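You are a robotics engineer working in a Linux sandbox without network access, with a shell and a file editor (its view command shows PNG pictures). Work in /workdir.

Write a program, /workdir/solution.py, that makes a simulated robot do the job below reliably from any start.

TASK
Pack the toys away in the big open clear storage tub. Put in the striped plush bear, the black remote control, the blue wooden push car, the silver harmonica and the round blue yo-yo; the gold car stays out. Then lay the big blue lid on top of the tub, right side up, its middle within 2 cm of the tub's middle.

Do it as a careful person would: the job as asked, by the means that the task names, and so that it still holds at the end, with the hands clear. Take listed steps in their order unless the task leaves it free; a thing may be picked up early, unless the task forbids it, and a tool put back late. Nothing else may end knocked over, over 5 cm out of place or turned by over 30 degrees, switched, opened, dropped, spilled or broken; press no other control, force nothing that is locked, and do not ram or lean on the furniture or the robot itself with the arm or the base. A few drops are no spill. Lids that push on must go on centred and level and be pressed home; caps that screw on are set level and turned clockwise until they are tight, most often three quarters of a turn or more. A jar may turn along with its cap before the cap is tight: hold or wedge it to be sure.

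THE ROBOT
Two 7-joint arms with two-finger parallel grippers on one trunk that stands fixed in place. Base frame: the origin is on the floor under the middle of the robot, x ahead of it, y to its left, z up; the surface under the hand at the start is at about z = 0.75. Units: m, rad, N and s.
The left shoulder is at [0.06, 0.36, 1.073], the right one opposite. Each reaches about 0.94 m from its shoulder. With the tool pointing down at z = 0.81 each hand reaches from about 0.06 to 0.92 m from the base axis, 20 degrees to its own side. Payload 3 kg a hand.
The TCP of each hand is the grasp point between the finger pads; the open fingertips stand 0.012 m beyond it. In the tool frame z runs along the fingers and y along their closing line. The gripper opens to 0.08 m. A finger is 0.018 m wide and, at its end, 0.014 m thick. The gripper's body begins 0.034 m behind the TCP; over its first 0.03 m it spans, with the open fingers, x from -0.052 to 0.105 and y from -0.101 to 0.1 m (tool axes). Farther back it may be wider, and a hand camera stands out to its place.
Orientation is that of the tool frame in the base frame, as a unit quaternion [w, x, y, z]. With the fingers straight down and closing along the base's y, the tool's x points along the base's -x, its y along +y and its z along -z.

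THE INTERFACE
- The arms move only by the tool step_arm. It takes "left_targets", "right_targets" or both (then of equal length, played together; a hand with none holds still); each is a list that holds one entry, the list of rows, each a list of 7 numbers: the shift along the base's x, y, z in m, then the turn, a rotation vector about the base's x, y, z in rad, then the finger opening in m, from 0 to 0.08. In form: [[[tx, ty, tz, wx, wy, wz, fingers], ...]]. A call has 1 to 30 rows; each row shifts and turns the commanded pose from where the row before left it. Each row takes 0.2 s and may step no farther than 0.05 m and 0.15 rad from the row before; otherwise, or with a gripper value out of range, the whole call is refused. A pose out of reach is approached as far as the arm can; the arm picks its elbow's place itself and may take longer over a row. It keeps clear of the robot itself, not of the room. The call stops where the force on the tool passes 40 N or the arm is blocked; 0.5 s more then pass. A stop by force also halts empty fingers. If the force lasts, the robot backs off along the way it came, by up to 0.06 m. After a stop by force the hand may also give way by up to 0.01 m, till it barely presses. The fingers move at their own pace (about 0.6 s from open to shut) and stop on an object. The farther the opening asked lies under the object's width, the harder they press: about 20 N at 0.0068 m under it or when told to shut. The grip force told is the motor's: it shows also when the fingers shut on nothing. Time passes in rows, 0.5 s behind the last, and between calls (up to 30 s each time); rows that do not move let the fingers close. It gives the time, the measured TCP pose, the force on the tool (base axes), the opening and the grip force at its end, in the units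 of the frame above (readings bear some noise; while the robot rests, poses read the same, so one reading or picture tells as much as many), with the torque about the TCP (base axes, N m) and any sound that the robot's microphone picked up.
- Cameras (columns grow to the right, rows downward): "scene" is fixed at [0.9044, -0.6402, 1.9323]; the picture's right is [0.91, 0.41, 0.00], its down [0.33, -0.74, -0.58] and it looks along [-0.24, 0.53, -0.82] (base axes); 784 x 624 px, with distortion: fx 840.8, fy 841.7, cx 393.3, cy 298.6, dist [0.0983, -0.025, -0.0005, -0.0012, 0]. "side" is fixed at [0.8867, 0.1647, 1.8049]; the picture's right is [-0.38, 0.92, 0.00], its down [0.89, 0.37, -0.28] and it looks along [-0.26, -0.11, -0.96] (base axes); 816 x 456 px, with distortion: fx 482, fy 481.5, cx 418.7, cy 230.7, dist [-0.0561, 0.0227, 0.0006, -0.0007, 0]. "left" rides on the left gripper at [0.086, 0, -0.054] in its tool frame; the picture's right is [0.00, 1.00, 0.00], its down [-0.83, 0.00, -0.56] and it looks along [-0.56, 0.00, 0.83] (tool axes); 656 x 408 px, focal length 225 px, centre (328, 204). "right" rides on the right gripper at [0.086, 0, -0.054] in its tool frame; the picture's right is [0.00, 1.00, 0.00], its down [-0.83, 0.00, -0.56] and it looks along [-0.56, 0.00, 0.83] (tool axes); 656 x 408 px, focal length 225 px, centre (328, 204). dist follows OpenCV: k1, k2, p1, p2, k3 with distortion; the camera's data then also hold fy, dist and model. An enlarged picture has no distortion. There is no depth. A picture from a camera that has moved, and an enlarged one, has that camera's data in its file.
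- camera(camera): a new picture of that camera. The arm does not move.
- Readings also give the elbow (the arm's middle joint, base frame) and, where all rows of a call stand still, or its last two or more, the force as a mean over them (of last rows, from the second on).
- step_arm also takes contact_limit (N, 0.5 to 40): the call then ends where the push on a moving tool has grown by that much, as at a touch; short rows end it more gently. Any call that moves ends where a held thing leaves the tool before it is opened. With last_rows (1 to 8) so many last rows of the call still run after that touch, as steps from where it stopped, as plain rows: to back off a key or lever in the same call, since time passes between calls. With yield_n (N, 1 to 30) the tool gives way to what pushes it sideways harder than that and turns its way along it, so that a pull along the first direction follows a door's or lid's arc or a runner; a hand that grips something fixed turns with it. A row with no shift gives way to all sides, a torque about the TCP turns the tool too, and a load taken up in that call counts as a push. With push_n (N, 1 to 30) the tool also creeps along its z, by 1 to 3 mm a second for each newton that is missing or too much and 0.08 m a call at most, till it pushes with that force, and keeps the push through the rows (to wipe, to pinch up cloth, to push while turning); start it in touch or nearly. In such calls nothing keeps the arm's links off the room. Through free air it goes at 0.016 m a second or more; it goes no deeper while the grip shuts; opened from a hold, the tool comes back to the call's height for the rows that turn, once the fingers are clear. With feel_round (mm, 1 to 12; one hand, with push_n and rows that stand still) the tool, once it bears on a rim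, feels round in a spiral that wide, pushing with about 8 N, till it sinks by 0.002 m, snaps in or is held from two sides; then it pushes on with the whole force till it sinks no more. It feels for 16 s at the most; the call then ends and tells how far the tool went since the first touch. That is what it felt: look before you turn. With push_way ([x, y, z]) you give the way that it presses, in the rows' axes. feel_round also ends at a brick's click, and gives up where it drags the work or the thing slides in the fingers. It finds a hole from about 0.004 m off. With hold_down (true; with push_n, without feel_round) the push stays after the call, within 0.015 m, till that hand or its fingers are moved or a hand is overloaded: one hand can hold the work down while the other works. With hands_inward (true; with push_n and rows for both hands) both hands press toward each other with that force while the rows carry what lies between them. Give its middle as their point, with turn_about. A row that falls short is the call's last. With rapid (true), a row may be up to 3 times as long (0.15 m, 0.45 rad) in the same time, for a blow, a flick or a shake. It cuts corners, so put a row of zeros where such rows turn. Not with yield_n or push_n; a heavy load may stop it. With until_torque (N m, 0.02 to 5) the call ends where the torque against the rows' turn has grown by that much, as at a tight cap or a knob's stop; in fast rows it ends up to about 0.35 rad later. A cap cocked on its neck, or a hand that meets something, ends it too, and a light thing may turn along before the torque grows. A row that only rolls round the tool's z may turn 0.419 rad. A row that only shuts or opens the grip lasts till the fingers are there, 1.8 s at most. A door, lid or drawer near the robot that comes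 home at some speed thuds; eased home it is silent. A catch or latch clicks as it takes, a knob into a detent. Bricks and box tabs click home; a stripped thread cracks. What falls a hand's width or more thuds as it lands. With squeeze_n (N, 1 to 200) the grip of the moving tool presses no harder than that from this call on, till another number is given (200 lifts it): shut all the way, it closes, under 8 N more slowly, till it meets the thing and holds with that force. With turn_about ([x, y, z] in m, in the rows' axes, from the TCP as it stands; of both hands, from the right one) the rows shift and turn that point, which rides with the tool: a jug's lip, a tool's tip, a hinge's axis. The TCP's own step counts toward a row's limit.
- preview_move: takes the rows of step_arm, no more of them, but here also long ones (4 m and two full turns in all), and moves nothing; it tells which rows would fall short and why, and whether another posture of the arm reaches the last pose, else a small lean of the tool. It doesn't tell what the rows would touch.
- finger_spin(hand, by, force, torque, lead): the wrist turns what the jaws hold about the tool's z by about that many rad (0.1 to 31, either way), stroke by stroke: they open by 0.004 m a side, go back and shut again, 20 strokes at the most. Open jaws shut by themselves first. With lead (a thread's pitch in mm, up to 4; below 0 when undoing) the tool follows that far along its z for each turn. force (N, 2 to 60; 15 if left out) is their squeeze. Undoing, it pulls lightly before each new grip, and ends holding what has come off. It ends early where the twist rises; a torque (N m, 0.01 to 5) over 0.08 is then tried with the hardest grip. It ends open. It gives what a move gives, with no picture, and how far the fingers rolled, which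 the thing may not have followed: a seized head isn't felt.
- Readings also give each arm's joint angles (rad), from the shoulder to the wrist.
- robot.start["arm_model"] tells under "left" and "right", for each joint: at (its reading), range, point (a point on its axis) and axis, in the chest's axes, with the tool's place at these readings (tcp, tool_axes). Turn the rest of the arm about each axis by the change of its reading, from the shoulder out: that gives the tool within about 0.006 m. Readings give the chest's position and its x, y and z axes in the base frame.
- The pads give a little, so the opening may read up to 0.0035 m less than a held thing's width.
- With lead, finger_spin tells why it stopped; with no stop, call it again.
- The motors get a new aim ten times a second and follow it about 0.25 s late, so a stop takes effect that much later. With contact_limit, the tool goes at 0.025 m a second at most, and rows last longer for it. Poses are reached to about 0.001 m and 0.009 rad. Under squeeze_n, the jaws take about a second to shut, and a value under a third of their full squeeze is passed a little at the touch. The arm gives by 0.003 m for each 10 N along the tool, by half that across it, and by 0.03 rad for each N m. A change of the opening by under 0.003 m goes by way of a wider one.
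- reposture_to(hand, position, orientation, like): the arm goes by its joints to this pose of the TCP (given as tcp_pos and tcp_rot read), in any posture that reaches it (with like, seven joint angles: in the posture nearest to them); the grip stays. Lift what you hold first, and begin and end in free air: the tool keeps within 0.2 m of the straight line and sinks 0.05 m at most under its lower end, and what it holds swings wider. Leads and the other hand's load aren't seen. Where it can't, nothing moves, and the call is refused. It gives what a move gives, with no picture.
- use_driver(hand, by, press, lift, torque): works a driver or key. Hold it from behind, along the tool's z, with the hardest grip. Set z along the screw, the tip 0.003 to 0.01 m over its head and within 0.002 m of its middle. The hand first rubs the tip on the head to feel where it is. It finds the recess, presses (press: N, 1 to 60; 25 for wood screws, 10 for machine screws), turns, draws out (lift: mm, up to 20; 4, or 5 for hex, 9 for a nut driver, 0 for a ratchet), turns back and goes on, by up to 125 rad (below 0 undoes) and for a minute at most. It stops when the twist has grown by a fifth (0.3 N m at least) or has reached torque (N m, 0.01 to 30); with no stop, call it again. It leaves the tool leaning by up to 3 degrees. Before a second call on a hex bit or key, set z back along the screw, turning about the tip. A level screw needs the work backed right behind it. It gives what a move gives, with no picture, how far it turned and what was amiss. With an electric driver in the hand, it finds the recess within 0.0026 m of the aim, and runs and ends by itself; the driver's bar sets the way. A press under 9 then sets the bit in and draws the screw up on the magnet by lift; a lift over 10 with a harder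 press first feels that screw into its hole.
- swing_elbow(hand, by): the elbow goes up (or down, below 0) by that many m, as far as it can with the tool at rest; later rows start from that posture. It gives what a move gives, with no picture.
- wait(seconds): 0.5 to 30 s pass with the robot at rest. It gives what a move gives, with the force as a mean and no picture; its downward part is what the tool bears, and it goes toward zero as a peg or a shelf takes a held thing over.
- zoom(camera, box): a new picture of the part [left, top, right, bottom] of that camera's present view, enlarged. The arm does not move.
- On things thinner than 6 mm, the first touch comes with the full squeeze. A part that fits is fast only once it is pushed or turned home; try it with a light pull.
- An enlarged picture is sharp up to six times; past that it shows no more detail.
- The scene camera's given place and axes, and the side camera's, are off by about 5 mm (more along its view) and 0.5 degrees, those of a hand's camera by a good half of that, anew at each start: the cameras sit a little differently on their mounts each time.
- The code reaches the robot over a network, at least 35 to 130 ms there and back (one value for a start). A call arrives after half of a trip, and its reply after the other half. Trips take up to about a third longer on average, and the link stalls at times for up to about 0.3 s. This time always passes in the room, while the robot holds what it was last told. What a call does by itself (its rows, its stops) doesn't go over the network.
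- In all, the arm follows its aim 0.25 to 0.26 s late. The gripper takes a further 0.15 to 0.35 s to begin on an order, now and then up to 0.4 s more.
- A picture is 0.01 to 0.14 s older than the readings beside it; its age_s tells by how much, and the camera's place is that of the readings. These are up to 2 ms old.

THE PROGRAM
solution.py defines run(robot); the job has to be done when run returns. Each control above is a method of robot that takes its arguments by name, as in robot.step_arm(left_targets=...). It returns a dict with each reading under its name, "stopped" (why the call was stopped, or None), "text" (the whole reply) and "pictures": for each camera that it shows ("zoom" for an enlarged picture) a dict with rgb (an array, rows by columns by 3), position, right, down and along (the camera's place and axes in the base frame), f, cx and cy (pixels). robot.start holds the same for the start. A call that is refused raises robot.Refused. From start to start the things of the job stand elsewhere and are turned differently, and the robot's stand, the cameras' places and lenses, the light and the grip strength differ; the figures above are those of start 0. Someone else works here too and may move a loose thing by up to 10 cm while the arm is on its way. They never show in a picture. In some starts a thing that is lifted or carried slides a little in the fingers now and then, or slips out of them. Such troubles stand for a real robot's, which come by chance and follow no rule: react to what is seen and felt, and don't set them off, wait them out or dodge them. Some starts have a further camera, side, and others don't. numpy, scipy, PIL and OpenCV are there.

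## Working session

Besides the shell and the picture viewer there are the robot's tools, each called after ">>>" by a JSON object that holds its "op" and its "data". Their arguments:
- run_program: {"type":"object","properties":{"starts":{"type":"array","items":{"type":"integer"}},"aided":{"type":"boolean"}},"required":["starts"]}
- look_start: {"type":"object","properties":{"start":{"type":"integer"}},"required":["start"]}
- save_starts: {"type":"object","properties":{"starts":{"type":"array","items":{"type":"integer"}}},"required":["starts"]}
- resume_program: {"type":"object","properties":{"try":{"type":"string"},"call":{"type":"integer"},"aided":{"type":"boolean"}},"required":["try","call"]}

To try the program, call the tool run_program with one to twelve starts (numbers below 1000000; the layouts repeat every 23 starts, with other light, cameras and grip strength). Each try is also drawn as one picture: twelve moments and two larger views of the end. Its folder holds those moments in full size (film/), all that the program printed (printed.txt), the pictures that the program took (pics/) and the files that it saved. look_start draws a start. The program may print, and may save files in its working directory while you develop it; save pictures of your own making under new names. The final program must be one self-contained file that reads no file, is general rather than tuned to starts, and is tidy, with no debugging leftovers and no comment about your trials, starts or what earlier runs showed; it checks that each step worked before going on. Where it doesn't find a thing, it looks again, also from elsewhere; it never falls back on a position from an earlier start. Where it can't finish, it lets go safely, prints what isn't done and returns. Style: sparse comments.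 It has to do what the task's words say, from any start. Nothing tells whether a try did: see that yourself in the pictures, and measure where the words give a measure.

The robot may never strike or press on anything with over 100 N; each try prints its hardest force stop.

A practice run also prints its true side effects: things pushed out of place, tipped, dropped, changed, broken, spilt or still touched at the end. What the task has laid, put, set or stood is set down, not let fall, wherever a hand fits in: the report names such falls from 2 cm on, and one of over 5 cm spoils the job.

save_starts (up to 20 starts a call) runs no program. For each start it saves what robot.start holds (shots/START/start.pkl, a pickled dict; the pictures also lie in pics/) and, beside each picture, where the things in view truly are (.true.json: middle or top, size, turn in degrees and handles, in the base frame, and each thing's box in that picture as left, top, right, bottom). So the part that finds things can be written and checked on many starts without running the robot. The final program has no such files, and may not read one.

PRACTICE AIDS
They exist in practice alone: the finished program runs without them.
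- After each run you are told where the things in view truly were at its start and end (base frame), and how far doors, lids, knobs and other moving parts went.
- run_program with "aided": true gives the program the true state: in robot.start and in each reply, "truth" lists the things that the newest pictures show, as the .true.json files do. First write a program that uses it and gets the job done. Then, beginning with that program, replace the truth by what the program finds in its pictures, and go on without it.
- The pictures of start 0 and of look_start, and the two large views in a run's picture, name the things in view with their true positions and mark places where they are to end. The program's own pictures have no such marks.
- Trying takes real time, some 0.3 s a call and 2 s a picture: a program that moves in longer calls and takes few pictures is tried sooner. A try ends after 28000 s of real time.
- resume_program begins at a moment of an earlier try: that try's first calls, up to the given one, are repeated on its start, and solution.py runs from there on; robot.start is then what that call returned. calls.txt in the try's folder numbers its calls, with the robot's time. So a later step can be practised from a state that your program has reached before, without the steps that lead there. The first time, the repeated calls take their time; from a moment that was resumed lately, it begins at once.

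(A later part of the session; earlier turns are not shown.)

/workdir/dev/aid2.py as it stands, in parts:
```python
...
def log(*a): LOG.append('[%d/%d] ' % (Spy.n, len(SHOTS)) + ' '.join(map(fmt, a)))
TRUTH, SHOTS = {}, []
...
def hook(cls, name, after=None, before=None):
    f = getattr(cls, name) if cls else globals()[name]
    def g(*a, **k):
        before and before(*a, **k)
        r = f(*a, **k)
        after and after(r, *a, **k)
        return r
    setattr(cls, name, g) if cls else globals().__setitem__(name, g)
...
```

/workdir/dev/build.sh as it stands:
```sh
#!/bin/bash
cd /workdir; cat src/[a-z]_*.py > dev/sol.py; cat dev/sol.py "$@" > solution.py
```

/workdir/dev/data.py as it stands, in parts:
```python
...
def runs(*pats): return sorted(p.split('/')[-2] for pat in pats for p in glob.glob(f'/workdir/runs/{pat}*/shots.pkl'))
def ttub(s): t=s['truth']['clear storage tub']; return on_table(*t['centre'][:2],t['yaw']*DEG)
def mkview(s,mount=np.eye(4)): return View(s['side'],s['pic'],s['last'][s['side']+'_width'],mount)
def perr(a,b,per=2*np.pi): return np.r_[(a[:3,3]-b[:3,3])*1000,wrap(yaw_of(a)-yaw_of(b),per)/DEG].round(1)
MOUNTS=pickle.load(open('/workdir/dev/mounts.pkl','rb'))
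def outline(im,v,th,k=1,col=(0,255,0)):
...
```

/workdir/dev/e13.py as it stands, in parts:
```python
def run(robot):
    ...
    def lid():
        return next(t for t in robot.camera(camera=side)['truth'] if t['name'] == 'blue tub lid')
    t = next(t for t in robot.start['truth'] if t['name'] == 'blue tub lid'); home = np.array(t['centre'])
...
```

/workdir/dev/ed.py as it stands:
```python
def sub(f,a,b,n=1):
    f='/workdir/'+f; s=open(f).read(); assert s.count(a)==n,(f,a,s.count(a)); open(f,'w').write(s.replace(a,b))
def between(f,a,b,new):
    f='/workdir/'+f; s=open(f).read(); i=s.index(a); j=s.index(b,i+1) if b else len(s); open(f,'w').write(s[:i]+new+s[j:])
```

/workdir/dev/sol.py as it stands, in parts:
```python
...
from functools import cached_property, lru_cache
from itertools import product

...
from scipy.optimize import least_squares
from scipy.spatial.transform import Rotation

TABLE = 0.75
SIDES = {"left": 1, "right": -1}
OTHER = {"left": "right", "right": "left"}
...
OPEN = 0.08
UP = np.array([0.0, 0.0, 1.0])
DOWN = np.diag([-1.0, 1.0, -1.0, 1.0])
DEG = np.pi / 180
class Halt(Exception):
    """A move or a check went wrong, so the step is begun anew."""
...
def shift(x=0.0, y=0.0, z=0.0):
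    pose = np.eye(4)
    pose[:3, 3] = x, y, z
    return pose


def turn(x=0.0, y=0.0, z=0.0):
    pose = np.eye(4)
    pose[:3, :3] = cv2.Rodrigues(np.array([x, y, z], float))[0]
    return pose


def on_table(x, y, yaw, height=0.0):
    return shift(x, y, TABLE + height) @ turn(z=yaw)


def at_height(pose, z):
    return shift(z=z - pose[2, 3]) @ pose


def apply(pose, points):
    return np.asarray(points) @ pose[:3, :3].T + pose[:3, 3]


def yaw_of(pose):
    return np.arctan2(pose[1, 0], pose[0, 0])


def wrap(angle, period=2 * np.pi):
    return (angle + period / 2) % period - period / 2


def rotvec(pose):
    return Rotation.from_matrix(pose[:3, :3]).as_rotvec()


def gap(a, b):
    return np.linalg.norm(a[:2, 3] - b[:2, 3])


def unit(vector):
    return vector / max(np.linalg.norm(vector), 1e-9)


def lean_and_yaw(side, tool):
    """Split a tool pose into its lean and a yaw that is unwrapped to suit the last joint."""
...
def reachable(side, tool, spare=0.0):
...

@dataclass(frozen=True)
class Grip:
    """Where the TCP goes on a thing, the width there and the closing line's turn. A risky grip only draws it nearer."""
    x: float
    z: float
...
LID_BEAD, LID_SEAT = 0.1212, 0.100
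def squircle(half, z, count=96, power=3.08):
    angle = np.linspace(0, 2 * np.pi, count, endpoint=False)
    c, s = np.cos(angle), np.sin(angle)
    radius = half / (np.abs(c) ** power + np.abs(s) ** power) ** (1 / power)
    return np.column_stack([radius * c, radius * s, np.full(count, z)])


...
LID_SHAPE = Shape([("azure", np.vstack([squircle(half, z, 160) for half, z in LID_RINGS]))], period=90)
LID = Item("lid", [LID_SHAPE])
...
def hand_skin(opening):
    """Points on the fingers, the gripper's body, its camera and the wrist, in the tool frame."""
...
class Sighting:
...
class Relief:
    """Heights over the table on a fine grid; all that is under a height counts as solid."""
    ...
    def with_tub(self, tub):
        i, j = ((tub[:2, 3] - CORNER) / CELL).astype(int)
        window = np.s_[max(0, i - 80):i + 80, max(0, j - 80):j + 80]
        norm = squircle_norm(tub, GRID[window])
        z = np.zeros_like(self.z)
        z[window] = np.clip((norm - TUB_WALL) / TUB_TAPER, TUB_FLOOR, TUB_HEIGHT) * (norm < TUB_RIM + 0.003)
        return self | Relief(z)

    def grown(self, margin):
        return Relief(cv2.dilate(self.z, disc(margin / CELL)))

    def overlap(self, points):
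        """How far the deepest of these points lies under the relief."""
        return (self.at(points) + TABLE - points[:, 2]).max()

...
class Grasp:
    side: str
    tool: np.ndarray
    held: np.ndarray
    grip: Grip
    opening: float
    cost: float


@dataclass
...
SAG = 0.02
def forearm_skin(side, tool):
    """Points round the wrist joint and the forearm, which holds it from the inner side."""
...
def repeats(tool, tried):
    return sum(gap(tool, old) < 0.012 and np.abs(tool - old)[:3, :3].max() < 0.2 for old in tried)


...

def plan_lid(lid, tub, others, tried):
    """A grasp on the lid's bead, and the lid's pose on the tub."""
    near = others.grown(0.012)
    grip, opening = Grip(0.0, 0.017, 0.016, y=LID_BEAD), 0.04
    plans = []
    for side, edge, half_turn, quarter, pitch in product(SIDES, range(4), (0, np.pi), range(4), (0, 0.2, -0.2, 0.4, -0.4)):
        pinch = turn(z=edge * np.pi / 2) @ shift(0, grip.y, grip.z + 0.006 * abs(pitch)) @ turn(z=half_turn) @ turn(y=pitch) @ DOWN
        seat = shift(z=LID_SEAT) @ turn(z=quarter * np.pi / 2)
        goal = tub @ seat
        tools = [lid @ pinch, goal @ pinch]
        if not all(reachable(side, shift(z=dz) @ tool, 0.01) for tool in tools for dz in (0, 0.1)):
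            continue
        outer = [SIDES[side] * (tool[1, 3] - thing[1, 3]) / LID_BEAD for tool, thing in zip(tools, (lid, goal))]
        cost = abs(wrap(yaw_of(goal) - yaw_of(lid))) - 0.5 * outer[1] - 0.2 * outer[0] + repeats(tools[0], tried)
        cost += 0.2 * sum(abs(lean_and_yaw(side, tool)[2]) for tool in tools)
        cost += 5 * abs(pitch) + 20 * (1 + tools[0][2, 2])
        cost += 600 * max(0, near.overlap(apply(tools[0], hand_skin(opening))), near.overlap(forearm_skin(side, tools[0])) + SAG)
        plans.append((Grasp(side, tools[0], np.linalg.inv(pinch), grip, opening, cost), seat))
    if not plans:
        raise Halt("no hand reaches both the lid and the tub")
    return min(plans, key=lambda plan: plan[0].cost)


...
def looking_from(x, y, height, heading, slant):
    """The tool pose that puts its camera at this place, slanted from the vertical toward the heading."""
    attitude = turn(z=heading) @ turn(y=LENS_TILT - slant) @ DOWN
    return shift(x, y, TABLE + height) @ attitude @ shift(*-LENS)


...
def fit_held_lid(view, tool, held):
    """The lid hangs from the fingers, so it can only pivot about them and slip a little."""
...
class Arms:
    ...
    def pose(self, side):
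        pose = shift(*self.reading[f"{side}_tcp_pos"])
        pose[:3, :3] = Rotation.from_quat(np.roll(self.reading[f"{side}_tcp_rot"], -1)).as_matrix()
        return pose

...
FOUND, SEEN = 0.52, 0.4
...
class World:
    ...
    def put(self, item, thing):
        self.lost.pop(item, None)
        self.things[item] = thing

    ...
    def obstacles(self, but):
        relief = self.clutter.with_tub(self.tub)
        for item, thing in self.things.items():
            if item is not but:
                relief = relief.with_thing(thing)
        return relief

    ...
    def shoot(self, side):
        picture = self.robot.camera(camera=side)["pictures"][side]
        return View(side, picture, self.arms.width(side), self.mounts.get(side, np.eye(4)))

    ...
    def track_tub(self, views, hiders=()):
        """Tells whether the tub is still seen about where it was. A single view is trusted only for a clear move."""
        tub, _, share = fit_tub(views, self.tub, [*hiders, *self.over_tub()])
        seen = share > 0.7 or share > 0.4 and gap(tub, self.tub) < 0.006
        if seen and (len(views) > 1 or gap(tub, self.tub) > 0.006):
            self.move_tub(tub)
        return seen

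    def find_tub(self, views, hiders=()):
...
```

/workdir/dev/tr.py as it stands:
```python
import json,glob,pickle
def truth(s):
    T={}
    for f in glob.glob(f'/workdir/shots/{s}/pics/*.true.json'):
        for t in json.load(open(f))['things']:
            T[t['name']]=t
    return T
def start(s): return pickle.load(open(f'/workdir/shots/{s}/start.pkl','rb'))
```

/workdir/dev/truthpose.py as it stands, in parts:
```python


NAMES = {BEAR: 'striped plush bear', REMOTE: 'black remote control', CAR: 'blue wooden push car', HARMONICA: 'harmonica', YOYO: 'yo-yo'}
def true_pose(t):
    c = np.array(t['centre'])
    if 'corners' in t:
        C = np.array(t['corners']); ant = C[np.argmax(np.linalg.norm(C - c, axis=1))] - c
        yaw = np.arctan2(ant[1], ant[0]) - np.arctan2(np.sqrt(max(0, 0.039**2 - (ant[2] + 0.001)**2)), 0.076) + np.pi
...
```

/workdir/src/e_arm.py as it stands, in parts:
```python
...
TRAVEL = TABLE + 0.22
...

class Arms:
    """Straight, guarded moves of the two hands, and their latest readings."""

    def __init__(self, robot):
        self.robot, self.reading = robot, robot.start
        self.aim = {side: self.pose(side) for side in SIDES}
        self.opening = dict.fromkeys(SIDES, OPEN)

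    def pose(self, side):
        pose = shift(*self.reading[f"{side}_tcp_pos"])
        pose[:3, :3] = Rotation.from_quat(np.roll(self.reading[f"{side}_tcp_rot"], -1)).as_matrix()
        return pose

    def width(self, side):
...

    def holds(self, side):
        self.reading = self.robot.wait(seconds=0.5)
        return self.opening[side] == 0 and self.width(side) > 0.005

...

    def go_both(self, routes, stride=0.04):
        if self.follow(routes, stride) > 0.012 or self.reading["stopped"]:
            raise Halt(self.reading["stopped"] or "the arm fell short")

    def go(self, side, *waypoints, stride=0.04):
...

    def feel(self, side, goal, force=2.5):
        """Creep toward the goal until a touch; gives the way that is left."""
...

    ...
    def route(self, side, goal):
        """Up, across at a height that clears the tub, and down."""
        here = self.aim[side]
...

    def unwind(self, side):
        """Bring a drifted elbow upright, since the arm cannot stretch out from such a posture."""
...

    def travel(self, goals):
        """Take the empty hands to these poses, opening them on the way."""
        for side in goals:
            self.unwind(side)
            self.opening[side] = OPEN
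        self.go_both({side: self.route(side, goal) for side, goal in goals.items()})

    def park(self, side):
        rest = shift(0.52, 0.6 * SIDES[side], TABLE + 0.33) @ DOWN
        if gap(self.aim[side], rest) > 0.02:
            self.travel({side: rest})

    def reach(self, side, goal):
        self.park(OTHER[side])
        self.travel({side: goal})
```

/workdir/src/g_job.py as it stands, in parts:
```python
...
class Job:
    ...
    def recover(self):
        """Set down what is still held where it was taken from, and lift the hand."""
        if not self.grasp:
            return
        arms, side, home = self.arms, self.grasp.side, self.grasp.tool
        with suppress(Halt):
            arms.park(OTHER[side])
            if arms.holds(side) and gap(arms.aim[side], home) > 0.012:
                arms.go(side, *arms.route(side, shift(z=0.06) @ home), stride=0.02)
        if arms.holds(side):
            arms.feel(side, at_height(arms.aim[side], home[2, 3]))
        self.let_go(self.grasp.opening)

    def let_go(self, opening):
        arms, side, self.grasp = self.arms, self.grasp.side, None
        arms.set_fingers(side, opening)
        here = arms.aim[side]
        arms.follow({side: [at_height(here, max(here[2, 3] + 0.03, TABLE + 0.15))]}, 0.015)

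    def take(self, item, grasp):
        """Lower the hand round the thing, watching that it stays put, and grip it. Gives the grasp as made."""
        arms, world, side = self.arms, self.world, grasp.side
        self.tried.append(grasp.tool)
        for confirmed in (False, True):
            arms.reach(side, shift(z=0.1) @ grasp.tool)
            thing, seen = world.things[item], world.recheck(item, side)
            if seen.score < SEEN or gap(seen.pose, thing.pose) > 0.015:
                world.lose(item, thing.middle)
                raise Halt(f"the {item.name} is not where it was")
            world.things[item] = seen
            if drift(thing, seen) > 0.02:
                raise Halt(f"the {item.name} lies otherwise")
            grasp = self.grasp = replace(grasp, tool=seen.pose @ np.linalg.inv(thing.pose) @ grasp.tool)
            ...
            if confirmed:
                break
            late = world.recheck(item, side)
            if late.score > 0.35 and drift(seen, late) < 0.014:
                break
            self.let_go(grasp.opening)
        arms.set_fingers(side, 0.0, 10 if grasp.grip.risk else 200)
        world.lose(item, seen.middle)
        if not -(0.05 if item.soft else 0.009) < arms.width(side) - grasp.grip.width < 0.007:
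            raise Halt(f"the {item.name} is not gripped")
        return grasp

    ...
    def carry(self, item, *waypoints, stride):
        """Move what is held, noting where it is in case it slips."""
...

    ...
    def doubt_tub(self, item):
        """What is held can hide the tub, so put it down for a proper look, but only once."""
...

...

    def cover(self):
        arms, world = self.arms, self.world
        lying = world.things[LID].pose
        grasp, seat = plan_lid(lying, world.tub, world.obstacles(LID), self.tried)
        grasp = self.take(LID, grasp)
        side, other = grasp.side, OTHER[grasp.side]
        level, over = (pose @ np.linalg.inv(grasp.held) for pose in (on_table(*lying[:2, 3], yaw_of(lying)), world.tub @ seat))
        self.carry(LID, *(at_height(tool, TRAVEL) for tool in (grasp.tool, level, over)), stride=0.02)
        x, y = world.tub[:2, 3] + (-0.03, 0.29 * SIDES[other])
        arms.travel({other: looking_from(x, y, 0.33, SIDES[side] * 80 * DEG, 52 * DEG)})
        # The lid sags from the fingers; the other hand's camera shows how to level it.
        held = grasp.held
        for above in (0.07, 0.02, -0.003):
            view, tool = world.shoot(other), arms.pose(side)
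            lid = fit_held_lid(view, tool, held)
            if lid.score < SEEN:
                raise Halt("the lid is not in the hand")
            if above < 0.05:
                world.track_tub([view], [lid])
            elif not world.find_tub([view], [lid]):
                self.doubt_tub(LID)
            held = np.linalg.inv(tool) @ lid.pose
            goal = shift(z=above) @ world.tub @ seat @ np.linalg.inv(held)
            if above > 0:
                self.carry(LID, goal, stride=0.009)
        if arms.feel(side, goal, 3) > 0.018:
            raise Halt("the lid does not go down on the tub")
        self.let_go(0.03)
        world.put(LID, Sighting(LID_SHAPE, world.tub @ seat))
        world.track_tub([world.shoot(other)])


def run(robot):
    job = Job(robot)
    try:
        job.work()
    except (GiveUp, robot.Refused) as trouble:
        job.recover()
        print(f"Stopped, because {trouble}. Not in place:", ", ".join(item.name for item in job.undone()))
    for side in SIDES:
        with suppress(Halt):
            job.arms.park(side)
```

```bash
cd /workdir; cp -r src dev/src_v1b; python - <<'P'
import sys; sys.path.insert(0,'dev')
from ed import *
sub('src/c_plan.py','''@dataclass
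class Grasp:
    side: str''','''@dataclass
class Grasp:
    """Held is the thing's pose in the tool frame; mate is that of the other hand, if it helps."""
    side: str''')
sub('src/c_plan.py','''    opening: float
    cost: float
''','''    opening: float
    cost: float
    mate: np.ndarray = None
''')
between('src/c_plan.py','def plan_lid(',None,'''def lid_grasps(lid, goal, near, tried):
    """The pinches on the lid's bead with which one hand reaches both the lid and its goal."""
    grip, opening = Grip(0.0, 0.017, 0.016), 0.04
    bead = squircle(LID_BEAD, grip.z, 36)
    pinches = [(aside, 0) for aside in range(-3, 4)] + [(0, pitch) for pitch in (0.2, -0.2, 0.4, -0.4)]
    for side, edge, half_turn, (aside, pitch) in product(SIDES, range(0, 36, 9), (0, np.pi), pinches):
        x, y, _ = bead[edge + aside + 1] - bead[edge + aside - 1]
        pinch = shift(*bead[edge + aside] + 0.006 * abs(pitch) * UP) @ turn(z=np.arctan2(y, x) + half_turn) @ turn(y=pitch) @ DOWN
        tools = [lid @ pinch, goal @ pinch]
        if not all(reachable(side, shift(z=dz) @ tool, 0.01) for tool in tools for dz in (0, 0.1)):
            continue
        outer = [SIDES[side] * (tool[1, 3] - thing[1, 3]) / LID_BEAD for tool, thing in zip(tools, (lid, goal))]
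        cost = abs(wrap(yaw_of(goal) - yaw_of(lid))) - 0.5 * outer[1] - 0.2 * outer[0] + repeats(tools[0], tried)
        cost += 0.2 * sum(abs(lean_and_yaw(side, tool)[2]) for tool in tools)
        cost += 0.3 * abs(aside) + 5 * abs(pitch) + 20 * (1 + tools[0][2, 2])
        cost += 600 * max(0, near.overlap(apply(tools[0], hand_skin(opening))), near.overlap(forearm_skin(side, tools[0])) + SAG)
        yield Grasp(side, tools[0], np.linalg.inv(pinch), grip, opening, cost)


def elbow_room(pair, lid):
    """The least distance between the two arms as they hold the lid in this pose."""
    tools = {grasp.side: lid @ np.linalg.inv(grasp.held) for grasp in pair}
    left, right = (np.vstack([apply(tool, hand_skin(OPEN)), forearm_skin(side, tool)]) for side, tool in tools.items())
    return cdist(left[::3], right[::3]).min()


def plan_lid(lid, tub, others, tried):
    """A grasp on the lid, and its pose on the tub. It can lever itself out of one pinch, so two are preferred."""
    near, plans = others.grown(0.012), []
    for quarter in range(4):
        seat = shift(z=LID_SEAT) @ turn(z=quarter * np.pi / 2)
        options = list(lid_grasps(lid.pose, tub @ seat, near, tried))
        plans += [(replace(grasp, cost=grasp.cost + 8), seat) for grasp in options]
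        for pair in combinations(options, 2) if lid.top < TABLE + 0.02 else ():
            first, second = pair
            mate = first.held @ np.linalg.inv(second.held)
            if first.side != second.side and np.linalg.norm(mate[:2, 3] / 2 - first.held[:2, 3]) < 0.001 and mate[2, 2] > 0.999:
                room = min(elbow_room(pair, pose) for pose in (lid.pose, tub @ seat))
                plans.append((replace(first, mate=mate, cost=first.cost + second.cost + 600 * max(0, 0.04 - room)), seat))
    if not plans:
        raise Halt("no hand reaches both the lid and the tub")
    return min(plans, key=lambda plan: plan[0].cost)
''')
sub('src/a_base.py','from itertools import product','from itertools import combinations, product')
sub('src/a_base.py','from scipy.spatial.transform','from scipy.spatial.distance import cdist\nfrom scipy.spatial.transform')
P
dev/build.sh; cat > /tmp/pl.py <<'P'
import sys,time; sys.path.insert(0,'/workdir/dev')
from tr import *
from sol import *
for s in range(23):
    T=truth(s); l=T['blue tub lid']; t=T['clear storage tub']
    lid=Sighting(LID_SHAPE,on_table(*l['centre'][:2],l['yaw']*DEG)); tub=on_table(*t['centre'][:2],t['yaw']*DEG)
    t0=time.time(); g,seat=plan_lid(lid,tub,Relief().with_tub(tub),[])
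    d=g.tool[:2,3]-lid.pose[:2,3]
    out=[s,g.side,g.mate is not None,round(g.cost,2),'bearing',round(np.arctan2(d[1],d[0])/DEG),'turn',round(wrap(yaw_of(tub@seat)-yaw_of(lid.pose))/DEG)]
    if g.mate is not None:
        h=replace(g,side='right',held=np.linalg.inv(g.mate)@g.held)
        out+=['room',[round(elbow_room((g,h),p),3) for p in (lid.pose,tub@seat)],'yaws',round(lean_and_yaw('left',g.tool)[1]/DEG),round(lean_and_yaw('right',g.tool@g.mate)[1]/DEG)]
    print(*out,round(time.time()-t0,1))
P
python /tmp/pl.py
```

```text
0 left True 0.42 bearing 90 turn -21 room [np.float64(0.043), np.float64(0.043)] yaws 0 0 1.3
1 left True 0.07 bearing 90 turn 12 room [np.float64(0.043), np.float64(0.043)] yaws 0 0 1.3
2 left True 0.24 bearing 100 turn 0 room [np.float64(0.044), np.float64(0.044)] yaws 2 2 1.4
3 left True 1.1 bearing 90 turn 38 room [np.float64(0.042), np.float64(0.042)] yaws -180 0 1.0
4 left True 1.64 bearing 150 turn -14 room [np.float64(0.047), np.float64(0.061)] yaws -109 71 1.6
5 left True -0.25 bearing 90 turn -4 room [np.float64(0.043), np.float64(0.043)] yaws 0 0 1.3
6 left True 1.18 bearing 110 turn 7 room [np.float64(0.051), np.float64(0.051)] yaws 8 8 0.9
7 left True -0.24 bearing 90 turn -4 room [np.float64(0.043), np.float64(0.043)] yaws 0 0 1.0
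8 left True 0.25 bearing 100 turn 0 room [np.float64(0.044), np.float64(0.044)] yaws 2 2 1.1
9 left True 0.86 bearing 110 turn 0 room [np.float64(0.05), np.float64(0.05)] yaws -172 8 1.2
10 left True 0.98 bearing 90 turn 34 room [np.float64(0.043), np.float64(0.043)] yaws 0 0 1.1
11 left True 0.72 bearing 100 turn 16 room [np.float64(0.044), np.float64(0.044)] yaws -178 2 0.9
12 left True -0.33 bearing 90 turn 2 room [np.float64(0.043), np.float64(0.043)] yaws 0 0 0.9
13 left True -0.23 bearing 90 turn 4 room [np.float64(0.043), np.float64(0.043)] yaws 0 0 1.3
14 left True 1.2 bearing 100 turn 24 room [np.float64(0.044), np.float64(0.044)] yaws -178 2 1.1
15 left True 0.22 bearing 100 turn 0 room [np.float64(0.044), np.float64(0.044)] yaws 2 2 1.1
16 left True 0.46 bearing 100 turn -8 room [np.float64(0.044), np.float64(0.044)] yaws 2 2 0.8
17 left True 0.23 bearing 100 turn 0 room [np.float64(0.044), np.float64(0.044)] yaws 2 2 1.0
18 left True 2.14 bearing 150 turn -30 room [np.float64(0.047), np.float64(0.061)] yaws -109 71 1.7
19 left True 0.86 bearing 110 turn 0 room [np.float64(0.05), np.float64(0.05)] yaws -172 8 1.3
20 left True 0.35 bearing 90 turn 19 room [np.float64(0.043), np.float64(0.043)] yaws 0 0 1.2
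21 left True 0.84 bearing 100 turn 16 room [np.float64(0.044), np.float64(0.044)] yaws -178 2 0.9
22 left True 1.33 bearing 120 turn 4 room [np.float64(0.048), np.float64(0.061)] yaws -161 19 0.6
```

```bash
cd /workdir; python - <<'P'
import sys; sys.path.insert(0,'dev')
from ed import *
f='src/e_arm.py'
sub(f,'''    """Straight, guarded moves of the two hands, and their latest readings."""
''','''    """Straight, guarded moves of the two hands, and their latest readings.

    While mate is set, the other hand goes along with the moved one, at that pose in its tool frame.
    """
''')
sub(f,'''        self.opening = dict.fromkeys(SIDES, OPEN)
''','''        self.opening = dict.fromkeys(SIDES, OPEN)
        self.mate = None
''')
between(f,'    def holds(','    def go_both','''    def gripped(self):
        """The widths of what the shut hands hold."""
        return [self.width(side) for side in SIDES if self.opening[side] == 0]

    def holding(self):
        self.reading = self.robot.wait(seconds=0.5)
        return any(width > 0.005 for width in self.gripped())

    def path(self, side, waypoints, stride):
        poses = [self.aim[side]]
        for goal in waypoints:
            start, end = (np.r_[pose[:3, 3], np.hstack(lean_and_yaw(side, pose)[:2])] for pose in (poses[-1], goal))
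            change = end - start
            swing = np.linalg.norm(change[3:6]) + abs(change[6])
            count = int(np.ceil(max(np.linalg.norm(change[:3]) / stride, swing / min(0.14, 5 * stride), 1)))
            pace = np.ones(count) if count < 3 else np.r_[0.3, 0.7, np.ones(count), 0.6, 0.3, 0.15]
            for part in np.cumsum(pace) / pace.sum():
                state = start + part * change
                poses.append(shift(*state[:3]) @ turn(*state[3:6]) @ turn(z=state[6]) @ DOWN)
        return poses[1:]

    def paths(self, routes, stride):
        if self.mate is None:
            return {side: self.path(side, route, stride) for side, route in routes.items()}
        (side, route), = routes.items()
        other, path = OTHER[side], self.path(side, route, min(stride, 0.018))
        self.opening[other] = self.opening[side]
        mate = self.mate if self.opening[side] else np.linalg.inv(self.aim[side]) @ self.aim[other]
        return {side: path, other: [pose @ mate for pose in path]}

    def rows(self, side, path, count):
        poses = [self.aim[side], *path] + path[-1:] * (count - len(path))
        return [np.r_[there[:3, 3] - here[:3, 3], rotvec(there @ np.linalg.inv(here)), self.opening[side]].tolist()
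                for here, there in zip(poses, poses[1:])]

    def follow(self, routes, stride, **options):
        """Move each hand along its waypoints until a stop; gives how far it ended from the last."""
        paths = self.paths(routes, stride)
        count = max(map(len, paths.values()))
        rows = {side: self.rows(side, path, count) for side, path in paths.items()}
        for first in range(0, count, 30):
            targets = {f"{side}_targets": [rows[side][first:first + 30]] for side in rows}
            self.reading = self.robot.step_arm(**targets, **options)
            if self.reading["stopped"]:
                break
        misses = []
        for side, path in paths.items():
            off = np.linalg.inv(self.pose(side)) @ path[-1]
            misses.append(max(np.linalg.norm(off[:3, 3]), 0.1 * np.linalg.norm(rotvec(off))))
            self.aim[side] = self.pose(side) if self.reading["stopped"] or misses[-1] > 0.006 else path[-1]
        return max(misses)

''')
between(f,'    def travel(',None,'''    def travel(self, goals):
        """Take the empty hands to these poses, opening them on the way."""
        self.mate = None
        for side in goals:
            self.unwind(side)
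            self.opening[side] = OPEN
        self.go_both({side: self.route(side, goal) for side, goal in goals.items()})

    def park(self, *sides):
        rests = {side: shift(0.52, 0.6 * SIDES[side], TABLE + 0.33) @ DOWN for side in sides}
        if self.mate is not None:
            self.mate = None
            self.go_both(abreast(self.aim))
        if any(gap(self.aim[side], rest) > 0.02 for side, rest in rests.items()):
            self.travel(rests)

    def reach(self, side, goal, mate=None):
        if mate is None:
            self.park(OTHER[side])
            return self.travel({side: goal})
        routes = abreast({side: goal, OTHER[side]: goal @ mate})
        self.park(*SIDES)
        self.travel({hand: route.pop() for hand, route in routes.items()})
        self.go_both(routes)
        self.mate = mate
        self.go(side, goal)
''')
sub(f,'''class Arms:''','''def abreast(tools):
    """The ways out for two hands that are close together: up, then apart, which leaves them room to turn."""
    apart = {side: 0.07 * unit(tools[side][:2, 3] - tools[OTHER[side]][:2, 3]) for side in SIDES}
    return {side: [at_height(tool, TRAVEL), shift(*apart[side]) @ at_height(tool, TRAVEL)] for side, tool in tools.items()}


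class Arms:''')
f='src/g_job.py'
between(f,'        with suppress(Halt):\n            arms.park(OTHER','    def let_go','''        with suppress(Halt):
            if arms.mate is None:
                arms.park(OTHER[side])
            if arms.holding() and gap(arms.aim[side], home) > 0.012:
                arms.go(side, *arms.route(side, shift(z=0.06) @ home), stride=0.02)
        if arms.holding():
            arms.feel(side, at_height(arms.aim[side], home[2, 3]))
        self.let_go(self.grasp.opening)

''')
sub(f,'arms.reach(side, shift(z=0.1) @ grasp.tool)','arms.reach(side, shift(z=0.1) @ grasp.tool, grasp.mate)')
sub(f,'''        if not -(0.05 if item.soft else 0.009) < arms.width(side) - grasp.grip.width < 0.007:''','''        if not all(-(0.05 if item.soft else 0.009) < width - grasp.grip.width < 0.007 for width in arms.gripped()):''')
sub(f,'arms.holds(side)','arms.holding()',2)
between(f,'    def cover(','\n\ndef run(','''    def cover(self):
        arms, world = self.arms, self.world
        lying = world.things[LID].pose
        grasp, seat = plan_lid(world.things[LID], world.tub, world.obstacles(LID), self.tried)
        grasp = self.take(LID, grasp)
        level, goal = (pose @ np.linalg.inv(grasp.held) for pose in (on_table(*lying[:2, 3], yaw_of(lying)), world.tub @ seat))
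        self.carry(LID, *(at_height(tool, TRAVEL) for tool in (grasp.tool, level, goal)), stride=0.02)
        if grasp.mate is None:
            goal = self.level_lid(grasp, seat)
        else:
            self.carry(LID, shift(z=0.02) @ goal, stride=0.012)
        left = arms.feel(grasp.side, shift(z=-0.003) @ goal, 3)
        if left > 0.018:
            raise Halt("the lid does not go down on the tub")
        if left > 0.007 and grasp.mate is not None:
            self.doubt_tub(LID)
        self.let_go(0.03)
        world.put(LID, Sighting(LID_SHAPE, world.tub @ seat))

    def level_lid(self, grasp, seat):
        """The lid sags from a single pinch; the other hand's camera shows how to hold it level over the tub."""
        arms, world, side = self.arms, self.world, grasp.side
        other, held = OTHER[side], grasp.held
        x, y = world.tub[:2, 3] + (-0.03, 0.29 * SIDES[other])
        arms.travel({other: looking_from(x, y, 0.33, SIDES[side] * 80 * DEG, 52 * DEG)})
        for above in (0.07, 0.02, 0.0):
            view, tool = world.shoot(other), arms.pose(side)
            lid = fit_held_lid(view, tool, held)
            if lid.score < SEEN:
                raise Halt("the lid is not in the hand")
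            if above < 0.05:
                world.track_tub([view], [lid])
            elif not world.find_tub([view], [lid]):
                self.doubt_tub(LID)
            held = np.linalg.inv(tool) @ lid.pose
            goal = shift(z=above) @ world.tub @ seat @ np.linalg.inv(held)
            if above:
                self.carry(LID, goal, stride=0.009)
        return goal
''')
P
cat > dev/e14.py <<'P'


_undone = Job.undone
Job.undone = lambda s: [i for i in _undone(s) if i is LID]
def state(tag, a):
    o = a.reading; t = TRUTH['blue tub lid']
    log('     ', tag, *[f"{s[0]}: w {o[s + '_width']} z {o[s + '_tcp_pos'][2]} off {((a.pose(s) - a.aim[s])[:3, 3] * 1000).round()} F {np.array(o[s + '_contact_force']).round()} j3 {o[s + '_joint angles'][2]}" for s in SIDES], (o['stopped'] or '')[:40])
hook(Arms, 'follow', lambda r, a, *x, **k: a.mate is not None and state('%.3f' % r, a))
P
dev/build.sh dev/truthpose.py dev/aid2.py dev/e14.py; python -c "import solution"
```

```text
(no output)
```

>>> {"op": "run_program", "data": {"starts": [3,4,12,22,247,113], "aided": true}}

```text
start 3: the program ran to its end; ended at 120 s after 49 calls; force stops 0; side effects: none; picture: runs/031_start3/film.png
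truly, at the start (base frame, m): striped plush bear middle [0.715, -0.239, 0.78]; clear storage tub middle [0.567, 0.218, 0.804], turned -142.0 degrees; blue wooden push car middle [0.864, 0.319, 0.785], turned -51.0 degrees; black remote control middle [0.725, -0.071, 0.765], turned 92.0 degrees; yo-yo middle [0.88, 0.033, 0.768], turned 162.0 degrees; harmonica middle [0.837, -0.095, 0.76], turned -87.0 degrees; blue tub lid middle [0.42, -0.184, 0.757], turned -90.0 degrees
truly, at the end (base frame, m): striped plush bear middle [0.715, -0.239, 0.78]; clear storage tub middle [0.566, 0.22, 0.804], turned -142.0 degrees; blue wooden push car middle [0.864, 0.319, 0.785], turned -51.0 degrees; black remote control middle [0.725, -0.071, 0.765], turned 92.0 degrees; yo-yo middle [0.88, 0.033, 0.768], turned 162.0 degrees; harmonica middle [0.837, -0.095, 0.76], turned -87.0 degrees; blue tub lid middle [0.567, 0.22, 0.857], turned -53.0 degrees; sponge middle [0.6, 0.645, 0.766]; battery middle [0.61, 0.505, 0.761], turned -3.0 degrees; battery middle [0.61, 0.47, 0.761], turned 0.0 degrees; plastic cup middle [0.725, 0.67, 0.8], turned -90.0 degrees; white battery tray middle [0.61, 0.47, 0.757], turned -90.0 degrees; battery middle [0.61, 0.435, 0.761], turned 3.0 degrees; surface spray bottle trigger middle [0.894, 0.67, 0.93], turned to -0.0 degrees (shut 0.0, open 20.0); rear axle middle [0.713, -0.425, 0.765], turned to -0.0 degrees (shut 0.0, open 360.0); small steel screwdriver middle [0.741, -0.529, 0.754], turned -149.0 degrees
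truly, parts that move: orange forward key slides from 0 (shut) to 2 (open) mm: -0 at the start, -0 to -0 on the way, -0 at the end; rear axle turns from 0 (shut) to 360 (open) degrees: -0 at the start, -0 to -0 on the way, -0 at the end; left car door turns from 0 (shut) to 60 (open) degrees: 0 at the start, 0 to 0 on the way, 0 at the end; right car door turns from 0 (shut) to 60 (open) degrees: 0 at the start, 0 to 0 on the way, 0 at the end; rear push car wheels turns from 0 (shut) to 360 (open) degrees: 0 at the start, 0 to 0 on the way, 0 at the end; front push car wheels turns from 0 (shut) to 360 (open) degrees: 0 at the start, 0 to 0 on the way, 0 at the end; left front wheel turns from 0 (shut) to 360 (open) degrees: 0 at the start, 0 to 0 on the way, 0 at the end; clear pencil case lid turns from 0 (shut) to 110 (open) degrees: 134.7 at the start, 134.7 to 134.7 on the way, 134.7 at the end

start 4: the program ran to its end; ended at 284 s after 118 calls; force stops 0; side effects: none; picture: runs/031_start4/film.png
truly, at the start (base frame, m): striped plush bear middle [0.641, -0.208, 0.78]; clear storage tub middle [0.473, 0.134, 0.804], turned 76.0 degrees; blue wooden push car middle [0.737, 0.199, 0.785], turned 168.0 degrees; black remote control middle [0.858, -0.032, 0.765], turned -159.0 degrees; yo-yo middle [0.713, 0.036, 0.768], turned 165.0 degrees; harmonica middle [0.854, 0.082, 0.76], turned 149.0 degrees; blue tub lid middle [0.404, -0.19, 0.757], turned -90.0 degrees; battery middle [0.56, 0.385, 0.761], turned 3.0 degrees
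truly, at the end (base frame, m): striped plush bear middle [0.641, -0.208, 0.78]; clear storage tub middle [0.474, 0.134, 0.804], turned 77.0 degrees; blue wooden push car middle [0.737, 0.199, 0.785], turned 168.0 degrees; black remote control middle [0.858, -0.032, 0.765], turned -159.0 degrees; yo-yo middle [0.713, 0.036, 0.768], turned 165.0 degrees; harmonica middle [0.854, 0.082, 0.76], turned 149.0 degrees; blue tub lid middle [0.474, 0.133, 0.857], turned -102.0 degrees; sponge middle [0.55, 0.595, 0.766]; plastic cup middle [0.675, 0.62, 0.8], turned -90.0 degrees; battery middle [0.56, 0.455, 0.761], turned -3.0 degrees; battery middle [0.56, 0.42, 0.761], turned 0.0 degrees; white battery tray middle [0.56, 0.42, 0.757], turned -90.0 degrees; battery middle [0.56, 0.385, 0.761], turned 3.0 degrees; rear axle middle [0.697, -0.432, 0.765], turned to -0.0 degrees (shut 0.0, open 360.0); small steel screwdriver middle [0.724, -0.535, 0.754], turned -149.0 degrees; right car door middle [0.755, -0.465, 0.779], turned to 0.0 degrees (shut 0.0, open 60.0)
truly, parts that move: front push car wheels turns from 0 (shut) to 360 (open) degrees: 0 at the start, 0 to 0 on the way, 0 at the end; rear axle turns from 0 (shut) to 360 (open) degrees: -0 at the start, -0 to -0 on the way, -0 at the end; rear push car wheels turns from 0 (shut) to 360 (open) degrees: 0 at the start, 0 to 0 on the way, 0 at the end; kitchen scale tare button slides from 0 (shut) to 2 (open) mm: -0 at the start, -0 to -0 on the way, -0 at the end; left car door turns from 0 (shut) to 60 (open) degrees: 0 at the start, 0 to 0 on the way, 0 at the end; clear pencil case lid turns from 0 (shut) to 110 (open) degrees: 134.7 at the start, 134.7 to 134.7 on the way, 134.7 at the end; left front wheel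 turns from 0 (shut) to 360 (open) degrees: 0 at the start, 0 to 0 on the way, 0 at the end; black reverse key slides from 0 (shut) to 2 (open) mm: -0 at the start, -0 to -0 on the way, -0 at the end

start 12: the program ran to its end; ended at 167 s after 82 calls; force stops 0; side effects: none; picture: runs/031_start12/film.png
truly, at the start (base frame, m): striped plush bear middle [0.666, -0.042, 0.78]; clear storage tub middle [0.565, 0.298, 0.804], turned -88.0 degrees; blue wooden push car middle [0.823, 0.409, 0.785], turned 92.0 degrees; black remote control middle [0.823, -0.047, 0.765], turned -55.0 degrees; yo-yo middle [0.803, 0.07, 0.768], turned 51.0 degrees; harmonica middle [0.731, 0.117, 0.76], turned -88.0 degrees; blue tub lid middle [0.42, -0.037, 0.757], turned -90.0 degrees; battery middle [0.61, 0.485, 0.761], turned 3.0 degrees; battery middle [0.61, 0.52, 0.761], turned 0.0 degrees; white battery tray middle [0.61, 0.52, 0.757], turned -90.0 degrees; battery middle [0.61, 0.555, 0.761], turned -3.0 degrees; kitchen scale tare button middle [0.779, 0.52, 0.769], slid to -0.0 (shut 0.0, open 0.002)
truly, at the end (base frame, m): striped plush bear middle [0.666, -0.042, 0.78]; clear storage tub middle [0.565, 0.298, 0.804], turned -88.0 degrees; blue wooden push car middle [0.823, 0.409, 0.785], turned 92.0 degrees; black remote control middle [0.823, -0.047, 0.765], turned -55.0 degrees; yo-yo middle [0.803, 0.07, 0.768], turned 51.0 degrees; harmonica middle [0.731, 0.117, 0.76], turned -88.0 degrees; blue tub lid middle [0.565, 0.298, 0.857], turned -87.0 degrees; battery middle [0.61, 0.555, 0.761], turned -3.0 degrees; sponge middle [0.6, 0.695, 0.766]; battery middle [0.61, 0.52, 0.761], turned 0.0 degrees; white battery tray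 middle [0.61, 0.52, 0.757], turned -90.0 degrees; battery middle [0.61, 0.485, 0.761], turned 3.0 degrees; plastic cup middle [0.725, 0.72, 0.8], turned -90.0 degrees; kitchen scale tare button middle [0.779, 0.52, 0.769], slid to -0.0 (shut 0.0, open 0.002); surface spray bottle trigger middle [0.894, 0.72, 0.93], turned to -0.0 degrees (shut 0.0, open 20.0); pink plush flower middle [0.7, -0.85, 0.768]
truly, parts that move: kitchen scale tare button slides from 0 (shut) to 2 (open) mm: -0 at the start, -0 to -0 on the way, -0 at the end; rear axle turns from 0 (shut) to 360 (open) degrees: -0 at the start, -0 to -0 on the way, -0 at the end; left car door turns from 0 (shut) to 60 (open) degrees: 0 at the start, 0 to 0 on the way, 0 at the end; left front wheel turns from 0 (shut) to 360 (open) degrees: 0 at the start, 0 to 0 on the way, 0 at the end; right car door turns from 0 (shut) to 60 (open) degrees: 0 at the start, 0 to 0 on the way, 0 at the end; rear push car wheels turns from 0 (shut) to 360 (open) degrees: 0 at the start, 0 to 0 on the way, 0 at the end; right front wheel turns from 0 (shut) to 360 (open) degrees: 0 at the start, 0 to 0 on the way, 0 at the end; black reverse key slides from 0 (shut) to 2 (open) mm: -0 at the start, -0 to -0 on the way, -0 at the end

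start 22: the program ran to its end; ended at 346 s after 157 calls; force stops 1, the hardest at 40 N; side effects: none; picture: runs/031_start22/film.png
truly, at the start (base frame, m): striped plush bear middle [0.543, -0.238, 0.78]; clear storage tub middle [0.482, 0.014, 0.804], turned -86.0 degrees; blue wooden push car middle [0.639, 0.301, 0.785], turned 84.0 degrees; black remote control middle [0.703, -0.382, 0.765], turned -25.0 degrees; yo-yo middle [0.918, -0.113, 0.768], turned 62.0 degrees; harmonica middle [0.772, -0.024, 0.76], turned -100.0 degrees; blue tub lid middle [0.317, -0.29, 0.757], turned -90.0 degrees; rear push car wheels middle [0.635, 0.263, 0.766], turned to 0.0 degrees (shut 0.0, open 360.0); battery middle [0.56, 0.285, 0.761], turned 3.0 degrees; battery middle [0.56, 0.32, 0.761], turned 0.0 degrees; white battery tray middle [0.56, 0.32, 0.757], turned -90.0 degrees; front push car wheels middle [0.643, 0.339, 0.766], turned to 0.0 degrees (shut 0.0, open 360.0); battery middle [0.56, 0.355, 0.761], turned -3.0 degrees; orange forward key middle [0.667, -0.383, 0.767], slid to -0.0 (shut 0.0, open 0.002); kitchen scale tare button middle [0.729, 0.32, 0.769], slid to -0.0 (shut 0.0, open 0.002); black reverse key middle [0.696, -0.394, 0.766], slid to -0.0 (shut 0.0, open 0.002)
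truly, at the end (base frame, m): striped plush bear middle [0.54, -0.235, 0.78]; clear storage tub middle [0.482, 0.015, 0.804], turned -87.0 degrees; blue wooden push car middle [0.639, 0.301, 0.785], turned 84.0 degrees; black remote control middle [0.703, -0.382, 0.765], turned -25.0 degrees; yo-yo middle [0.918, -0.113, 0.768], turned 62.0 degrees; harmonica middle [0.772, -0.024, 0.76], turned -100.0 degrees; blue tub lid middle [0.482, 0.015, 0.857], turned -85.0 degrees; sponge middle [0.55, 0.495, 0.766]; plastic cup middle [0.675, 0.52, 0.8], turned -90.0 degrees; rear axle middle [0.61, -0.532, 0.765], turned to -0.0 degrees (shut 0.0, open 360.0); right car door middle [0.668, -0.564, 0.779], turned to 0.0 degrees (shut 0.0, open 60.0); gold toy car middle [0.662, -0.531, 0.781], turned -89.0 degrees; left car door middle [0.667, -0.497, 0.779], turned to 0.0 degrees (shut 0.0, open 60.0); small steel screwdriver middle [0.638, -0.635, 0.754], turned -149.0 degrees; surface spray bottle trigger middle [0.844, 0.52, 0.93], turned to -0.0 degrees (shut 0.0, open 20.0); right front wheel middle [0.716, -0.567, 0.765], turned to 0.0 degrees (shut 0.0, open 360.0)
truly, parts that move: rear push car wheels turns from 0 (shut) to 360 (open) degrees: 0 at the start, 0 to 0 on the way, 0 at the end; front push car wheels turns from 0 (shut) to 360 (open) degrees: 0 at the start, 0 to 0 on the way, 0 at the end; orange forward key slides from 0 (shut) to 2 (open) mm: -0 at the start, -0 to -0 on the way, -0 at the end; kitchen scale tare button slides from 0 (shut) to 2 (open) mm: -0 at the start, -0 to -0 on the way, -0 at the end; black reverse key slides from 0 (shut) to 2 (open) mm: -0 at the start, -0 to -0 on the way, -0 at the end; surface spray bottle trigger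 turns from 0 (shut) to 20 (open) degrees: -0 at the start, -0 to -0 on the way, -0 at the end; left car door turns from 0 (shut) to 60 (open) degrees: 0 at the start, 0 to 0 on the way, 0 at the end; rear axle turns from 0 (shut) to 360 (open) degrees: -0 at the start, -0 to -0 on the way, -0 at the end

start 247: the program ran to its end; ended at 233 s after 109 calls; force stops 0; side effects: none; picture: runs/031_start247/film.png
truly, at the start (base frame, m): striped plush bear middle [0.604, -0.209, 0.78]; clear storage tub middle [0.49, 0.078, 0.804], turned -90.0 degrees; blue wooden push car middle [0.719, 0.204, 0.785], turned -30.0 degrees; black remote control middle [0.759, -0.182, 0.765], turned -62.0 degrees; yo-yo middle [0.88, 0.12, 0.768], turned -3.0 degrees; harmonica middle [0.881, -0.022, 0.76], turned 166.0 degrees; blue tub lid middle [0.37, -0.242, 0.757], turned -90.0 degrees; rear push car wheels middle [0.686, 0.223, 0.766], turned to 0.0 degrees (shut 0.0, open 360.0); battery middle [0.56, 0.285, 0.761], turned 3.0 degrees; battery middle [0.56, 0.32, 0.761], turned 0.0 degrees; white battery tray middle [0.56, 0.32, 0.757], turned -90.0 degrees; front push car wheels middle [0.752, 0.185, 0.766], turned to 0.0 degrees (shut 0.0, open 360.0); battery middle [0.56, 0.355, 0.761], turned -3.0 degrees; kitchen scale tare button middle [0.729, 0.32, 0.769], slid to -0.0 (shut 0.0, open 0.002)
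truly, at the end (base frame, m): striped plush bear middle [0.604, -0.209, 0.78]; clear storage tub middle [0.487, 0.082, 0.804], turned -91.0 degrees; blue wooden push car middle [0.719, 0.204, 0.785], turned -30.0 degrees; black remote control middle [0.759, -0.182, 0.765], turned -62.0 degrees; yo-yo middle [0.88, 0.12, 0.768], turned -3.0 degrees; harmonica middle [0.881, -0.022, 0.76], turned 166.0 degrees; blue tub lid middle [0.487, 0.083, 0.857], turned -88.0 degrees; sponge middle [0.55, 0.495, 0.766]; plastic cup middle [0.675, 0.52, 0.8], turned -90.0 degrees; rear axle middle [0.663, -0.484, 0.765], turned to -0.0 degrees (shut 0.0, open 360.0); surface spray bottle trigger middle [0.844, 0.52, 0.93], turned to -0.0 degrees (shut 0.0, open 20.0); right car door middle [0.721, -0.516, 0.779], turned to 0.0 degrees (shut 0.0, open 60.0); small steel screwdriver middle [0.691, -0.587, 0.754], turned -149.0 degrees; gold toy car middle [0.715, -0.483, 0.781], turned -89.0 degrees; left car door middle [0.72, -0.449, 0.779], turned to 0.0 degrees (shut 0.0, open 60.0); microfibre cloth middle [0.501, 0.809, 0.743], its own corners [[0.346, 0.968, 0.744], [0.343, 0.665, 0.744], [0.647, 0.657, 0.743], [0.649, 0.959, 0.746]], 100% lying open
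truly, parts that move: rear push car wheels turns from 0 (shut) to 360 (open) degrees: 0 at the start, 0 to 0 on the way, 0 at the end; front push car wheels turns from 0 (shut) to 360 (open) degrees: 0 at the start, 0 to 0 on the way, 0 at the end; kitchen scale tare button slides from 0 (shut) to 2 (open) mm: -0 at the start, -0 to -0 on the way, -0 at the end; rear axle turns from 0 (shut) to 360 (open) degrees: -0 at the start, -0 to -0 on the way, -0 at the end; orange forward key slides from 0 (shut) to 2 (open) mm: -0 at the start, -0 to -0 on the way, -0 at the end; black reverse key slides from 0 (shut) to 2 (open) mm: -0 at the start, -0 to -0 on the way, -0 at the end; surface spray bottle trigger turns from 0 (shut) to 20 (open) degrees: -0 at the start, -0 to -0 on the way, -0 at the end; left car door turns from 0 (shut) to 60 (open) degrees: 0 at the start, 0 to 0 on the way, 0 at the end

start 113: the program ran to its end; ended at 322 s after 142 calls; force stops 0; side effects: toy tub/cap was dropped, not set down; blue tub lid was let fall 6 cm into its place; picture: runs/031_start113/film.png
truly, at the start (base frame, m): striped plush bear middle [0.607, -0.201, 0.78]; clear storage tub middle [0.543, 0.144, 0.804], turned 106.0 degrees; blue wooden push car middle [0.769, 0.291, 0.785], turned -79.0 degrees; black remote control middle [0.761, -0.229, 0.765], turned -77.0 degrees; yo-yo middle [0.873, -0.006, 0.768], turned 128.0 degrees; harmonica middle [0.57, -0.076, 0.76], turned 167.0 degrees; blue tub lid middle [0.37, -0.228, 0.757], turned -90.0 degrees; battery middle [0.56, 0.385, 0.761], turned 3.0 degrees; black reverse key middle [0.747, -0.23, 0.766], slid to -0.0 (shut 0.0, open 0.002); orange forward key middle [0.738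, -0.201, 0.767], slid to -0.0 (shut 0.0, open 0.002); left car door middle [0.72, -0.436, 0.779], turned to 0.0 degrees (shut 0.0, open 60.0); front push car wheels middle [0.776, 0.254, 0.766], turned to -0.0 degrees (shut 0.0, open 360.0); battery middle [0.56, 0.42, 0.761], turned 0.0 degrees
truly, at the end (base frame, m): striped plush bear middle [0.607, -0.201, 0.78]; clear storage tub middle [0.545, 0.145, 0.804], turned 106.0 degrees; blue wooden push car middle [0.769, 0.291, 0.785], turned -79.0 degrees; black remote control middle [0.761, -0.229, 0.765], turned -77.0 degrees; yo-yo middle [0.873, -0.006, 0.768], turned 128.0 degrees; harmonica middle [0.57, -0.076, 0.76], turned 167.0 degrees; blue tub lid middle [0.542, 0.142, 0.865], turned -74.0 degrees; sponge middle [0.55, 0.595, 0.766]; plastic cup middle [0.675, 0.62, 0.8], turned -90.0 degrees; battery middle [0.56, 0.455, 0.761], turned -3.0 degrees; battery middle [0.56, 0.42, 0.761], turned 0.0 degrees; rear axle middle [0.663, -0.47, 0.765], turned to -0.0 degrees (shut 0.0, open 360.0); right car door middle [0.721, -0.503, 0.779], turned to 0.0 degrees (shut 0.0, open 60.0); white battery tray middle [0.56, 0.42, 0.757], turned -90.0 degrees; small steel screwdriver middle [0.69, -0.574, 0.754], turned -149.0 degrees; gold toy car middle [0.715, -0.469, 0.781], turned -89.0 degrees
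truly, parts that move: black reverse key slides from 0 (shut) to 2 (open) mm: -0 at the start, -0 to -0 on the way, -0 at the end; orange forward key slides from 0 (shut) to 2 (open) mm: -0 at the start, -0 to -0 on the way, -0 at the end; left car door turns from 0 (shut) to 60 (open) degrees: 0 at the start, 0 to 0 on the way, 0 at the end; front push car wheels turns from 0 (shut) to 360 (open) degrees: -0 at the start, -0 to -0 on the way, -0 at the end; rear axle turns from 0 (shut) to 360 (open) degrees: -0 at the start, -0 to -0 on the way, -0 at the end; rear push car wheels turns from 0 (shut) to 360 (open) degrees: -0 at the start, -0 to -0 on the way, -0 at the end; clear pencil case lid turns from 0 (shut) to 110 (open) degrees: 134.7 at the start, 134.7 to 134.7 on the way, 134.7 at the end; kitchen scale tare button slides from 0 (shut) to 2 (open) mm: -0 at the start, -0 to -0 on the way, -0 at the end
```

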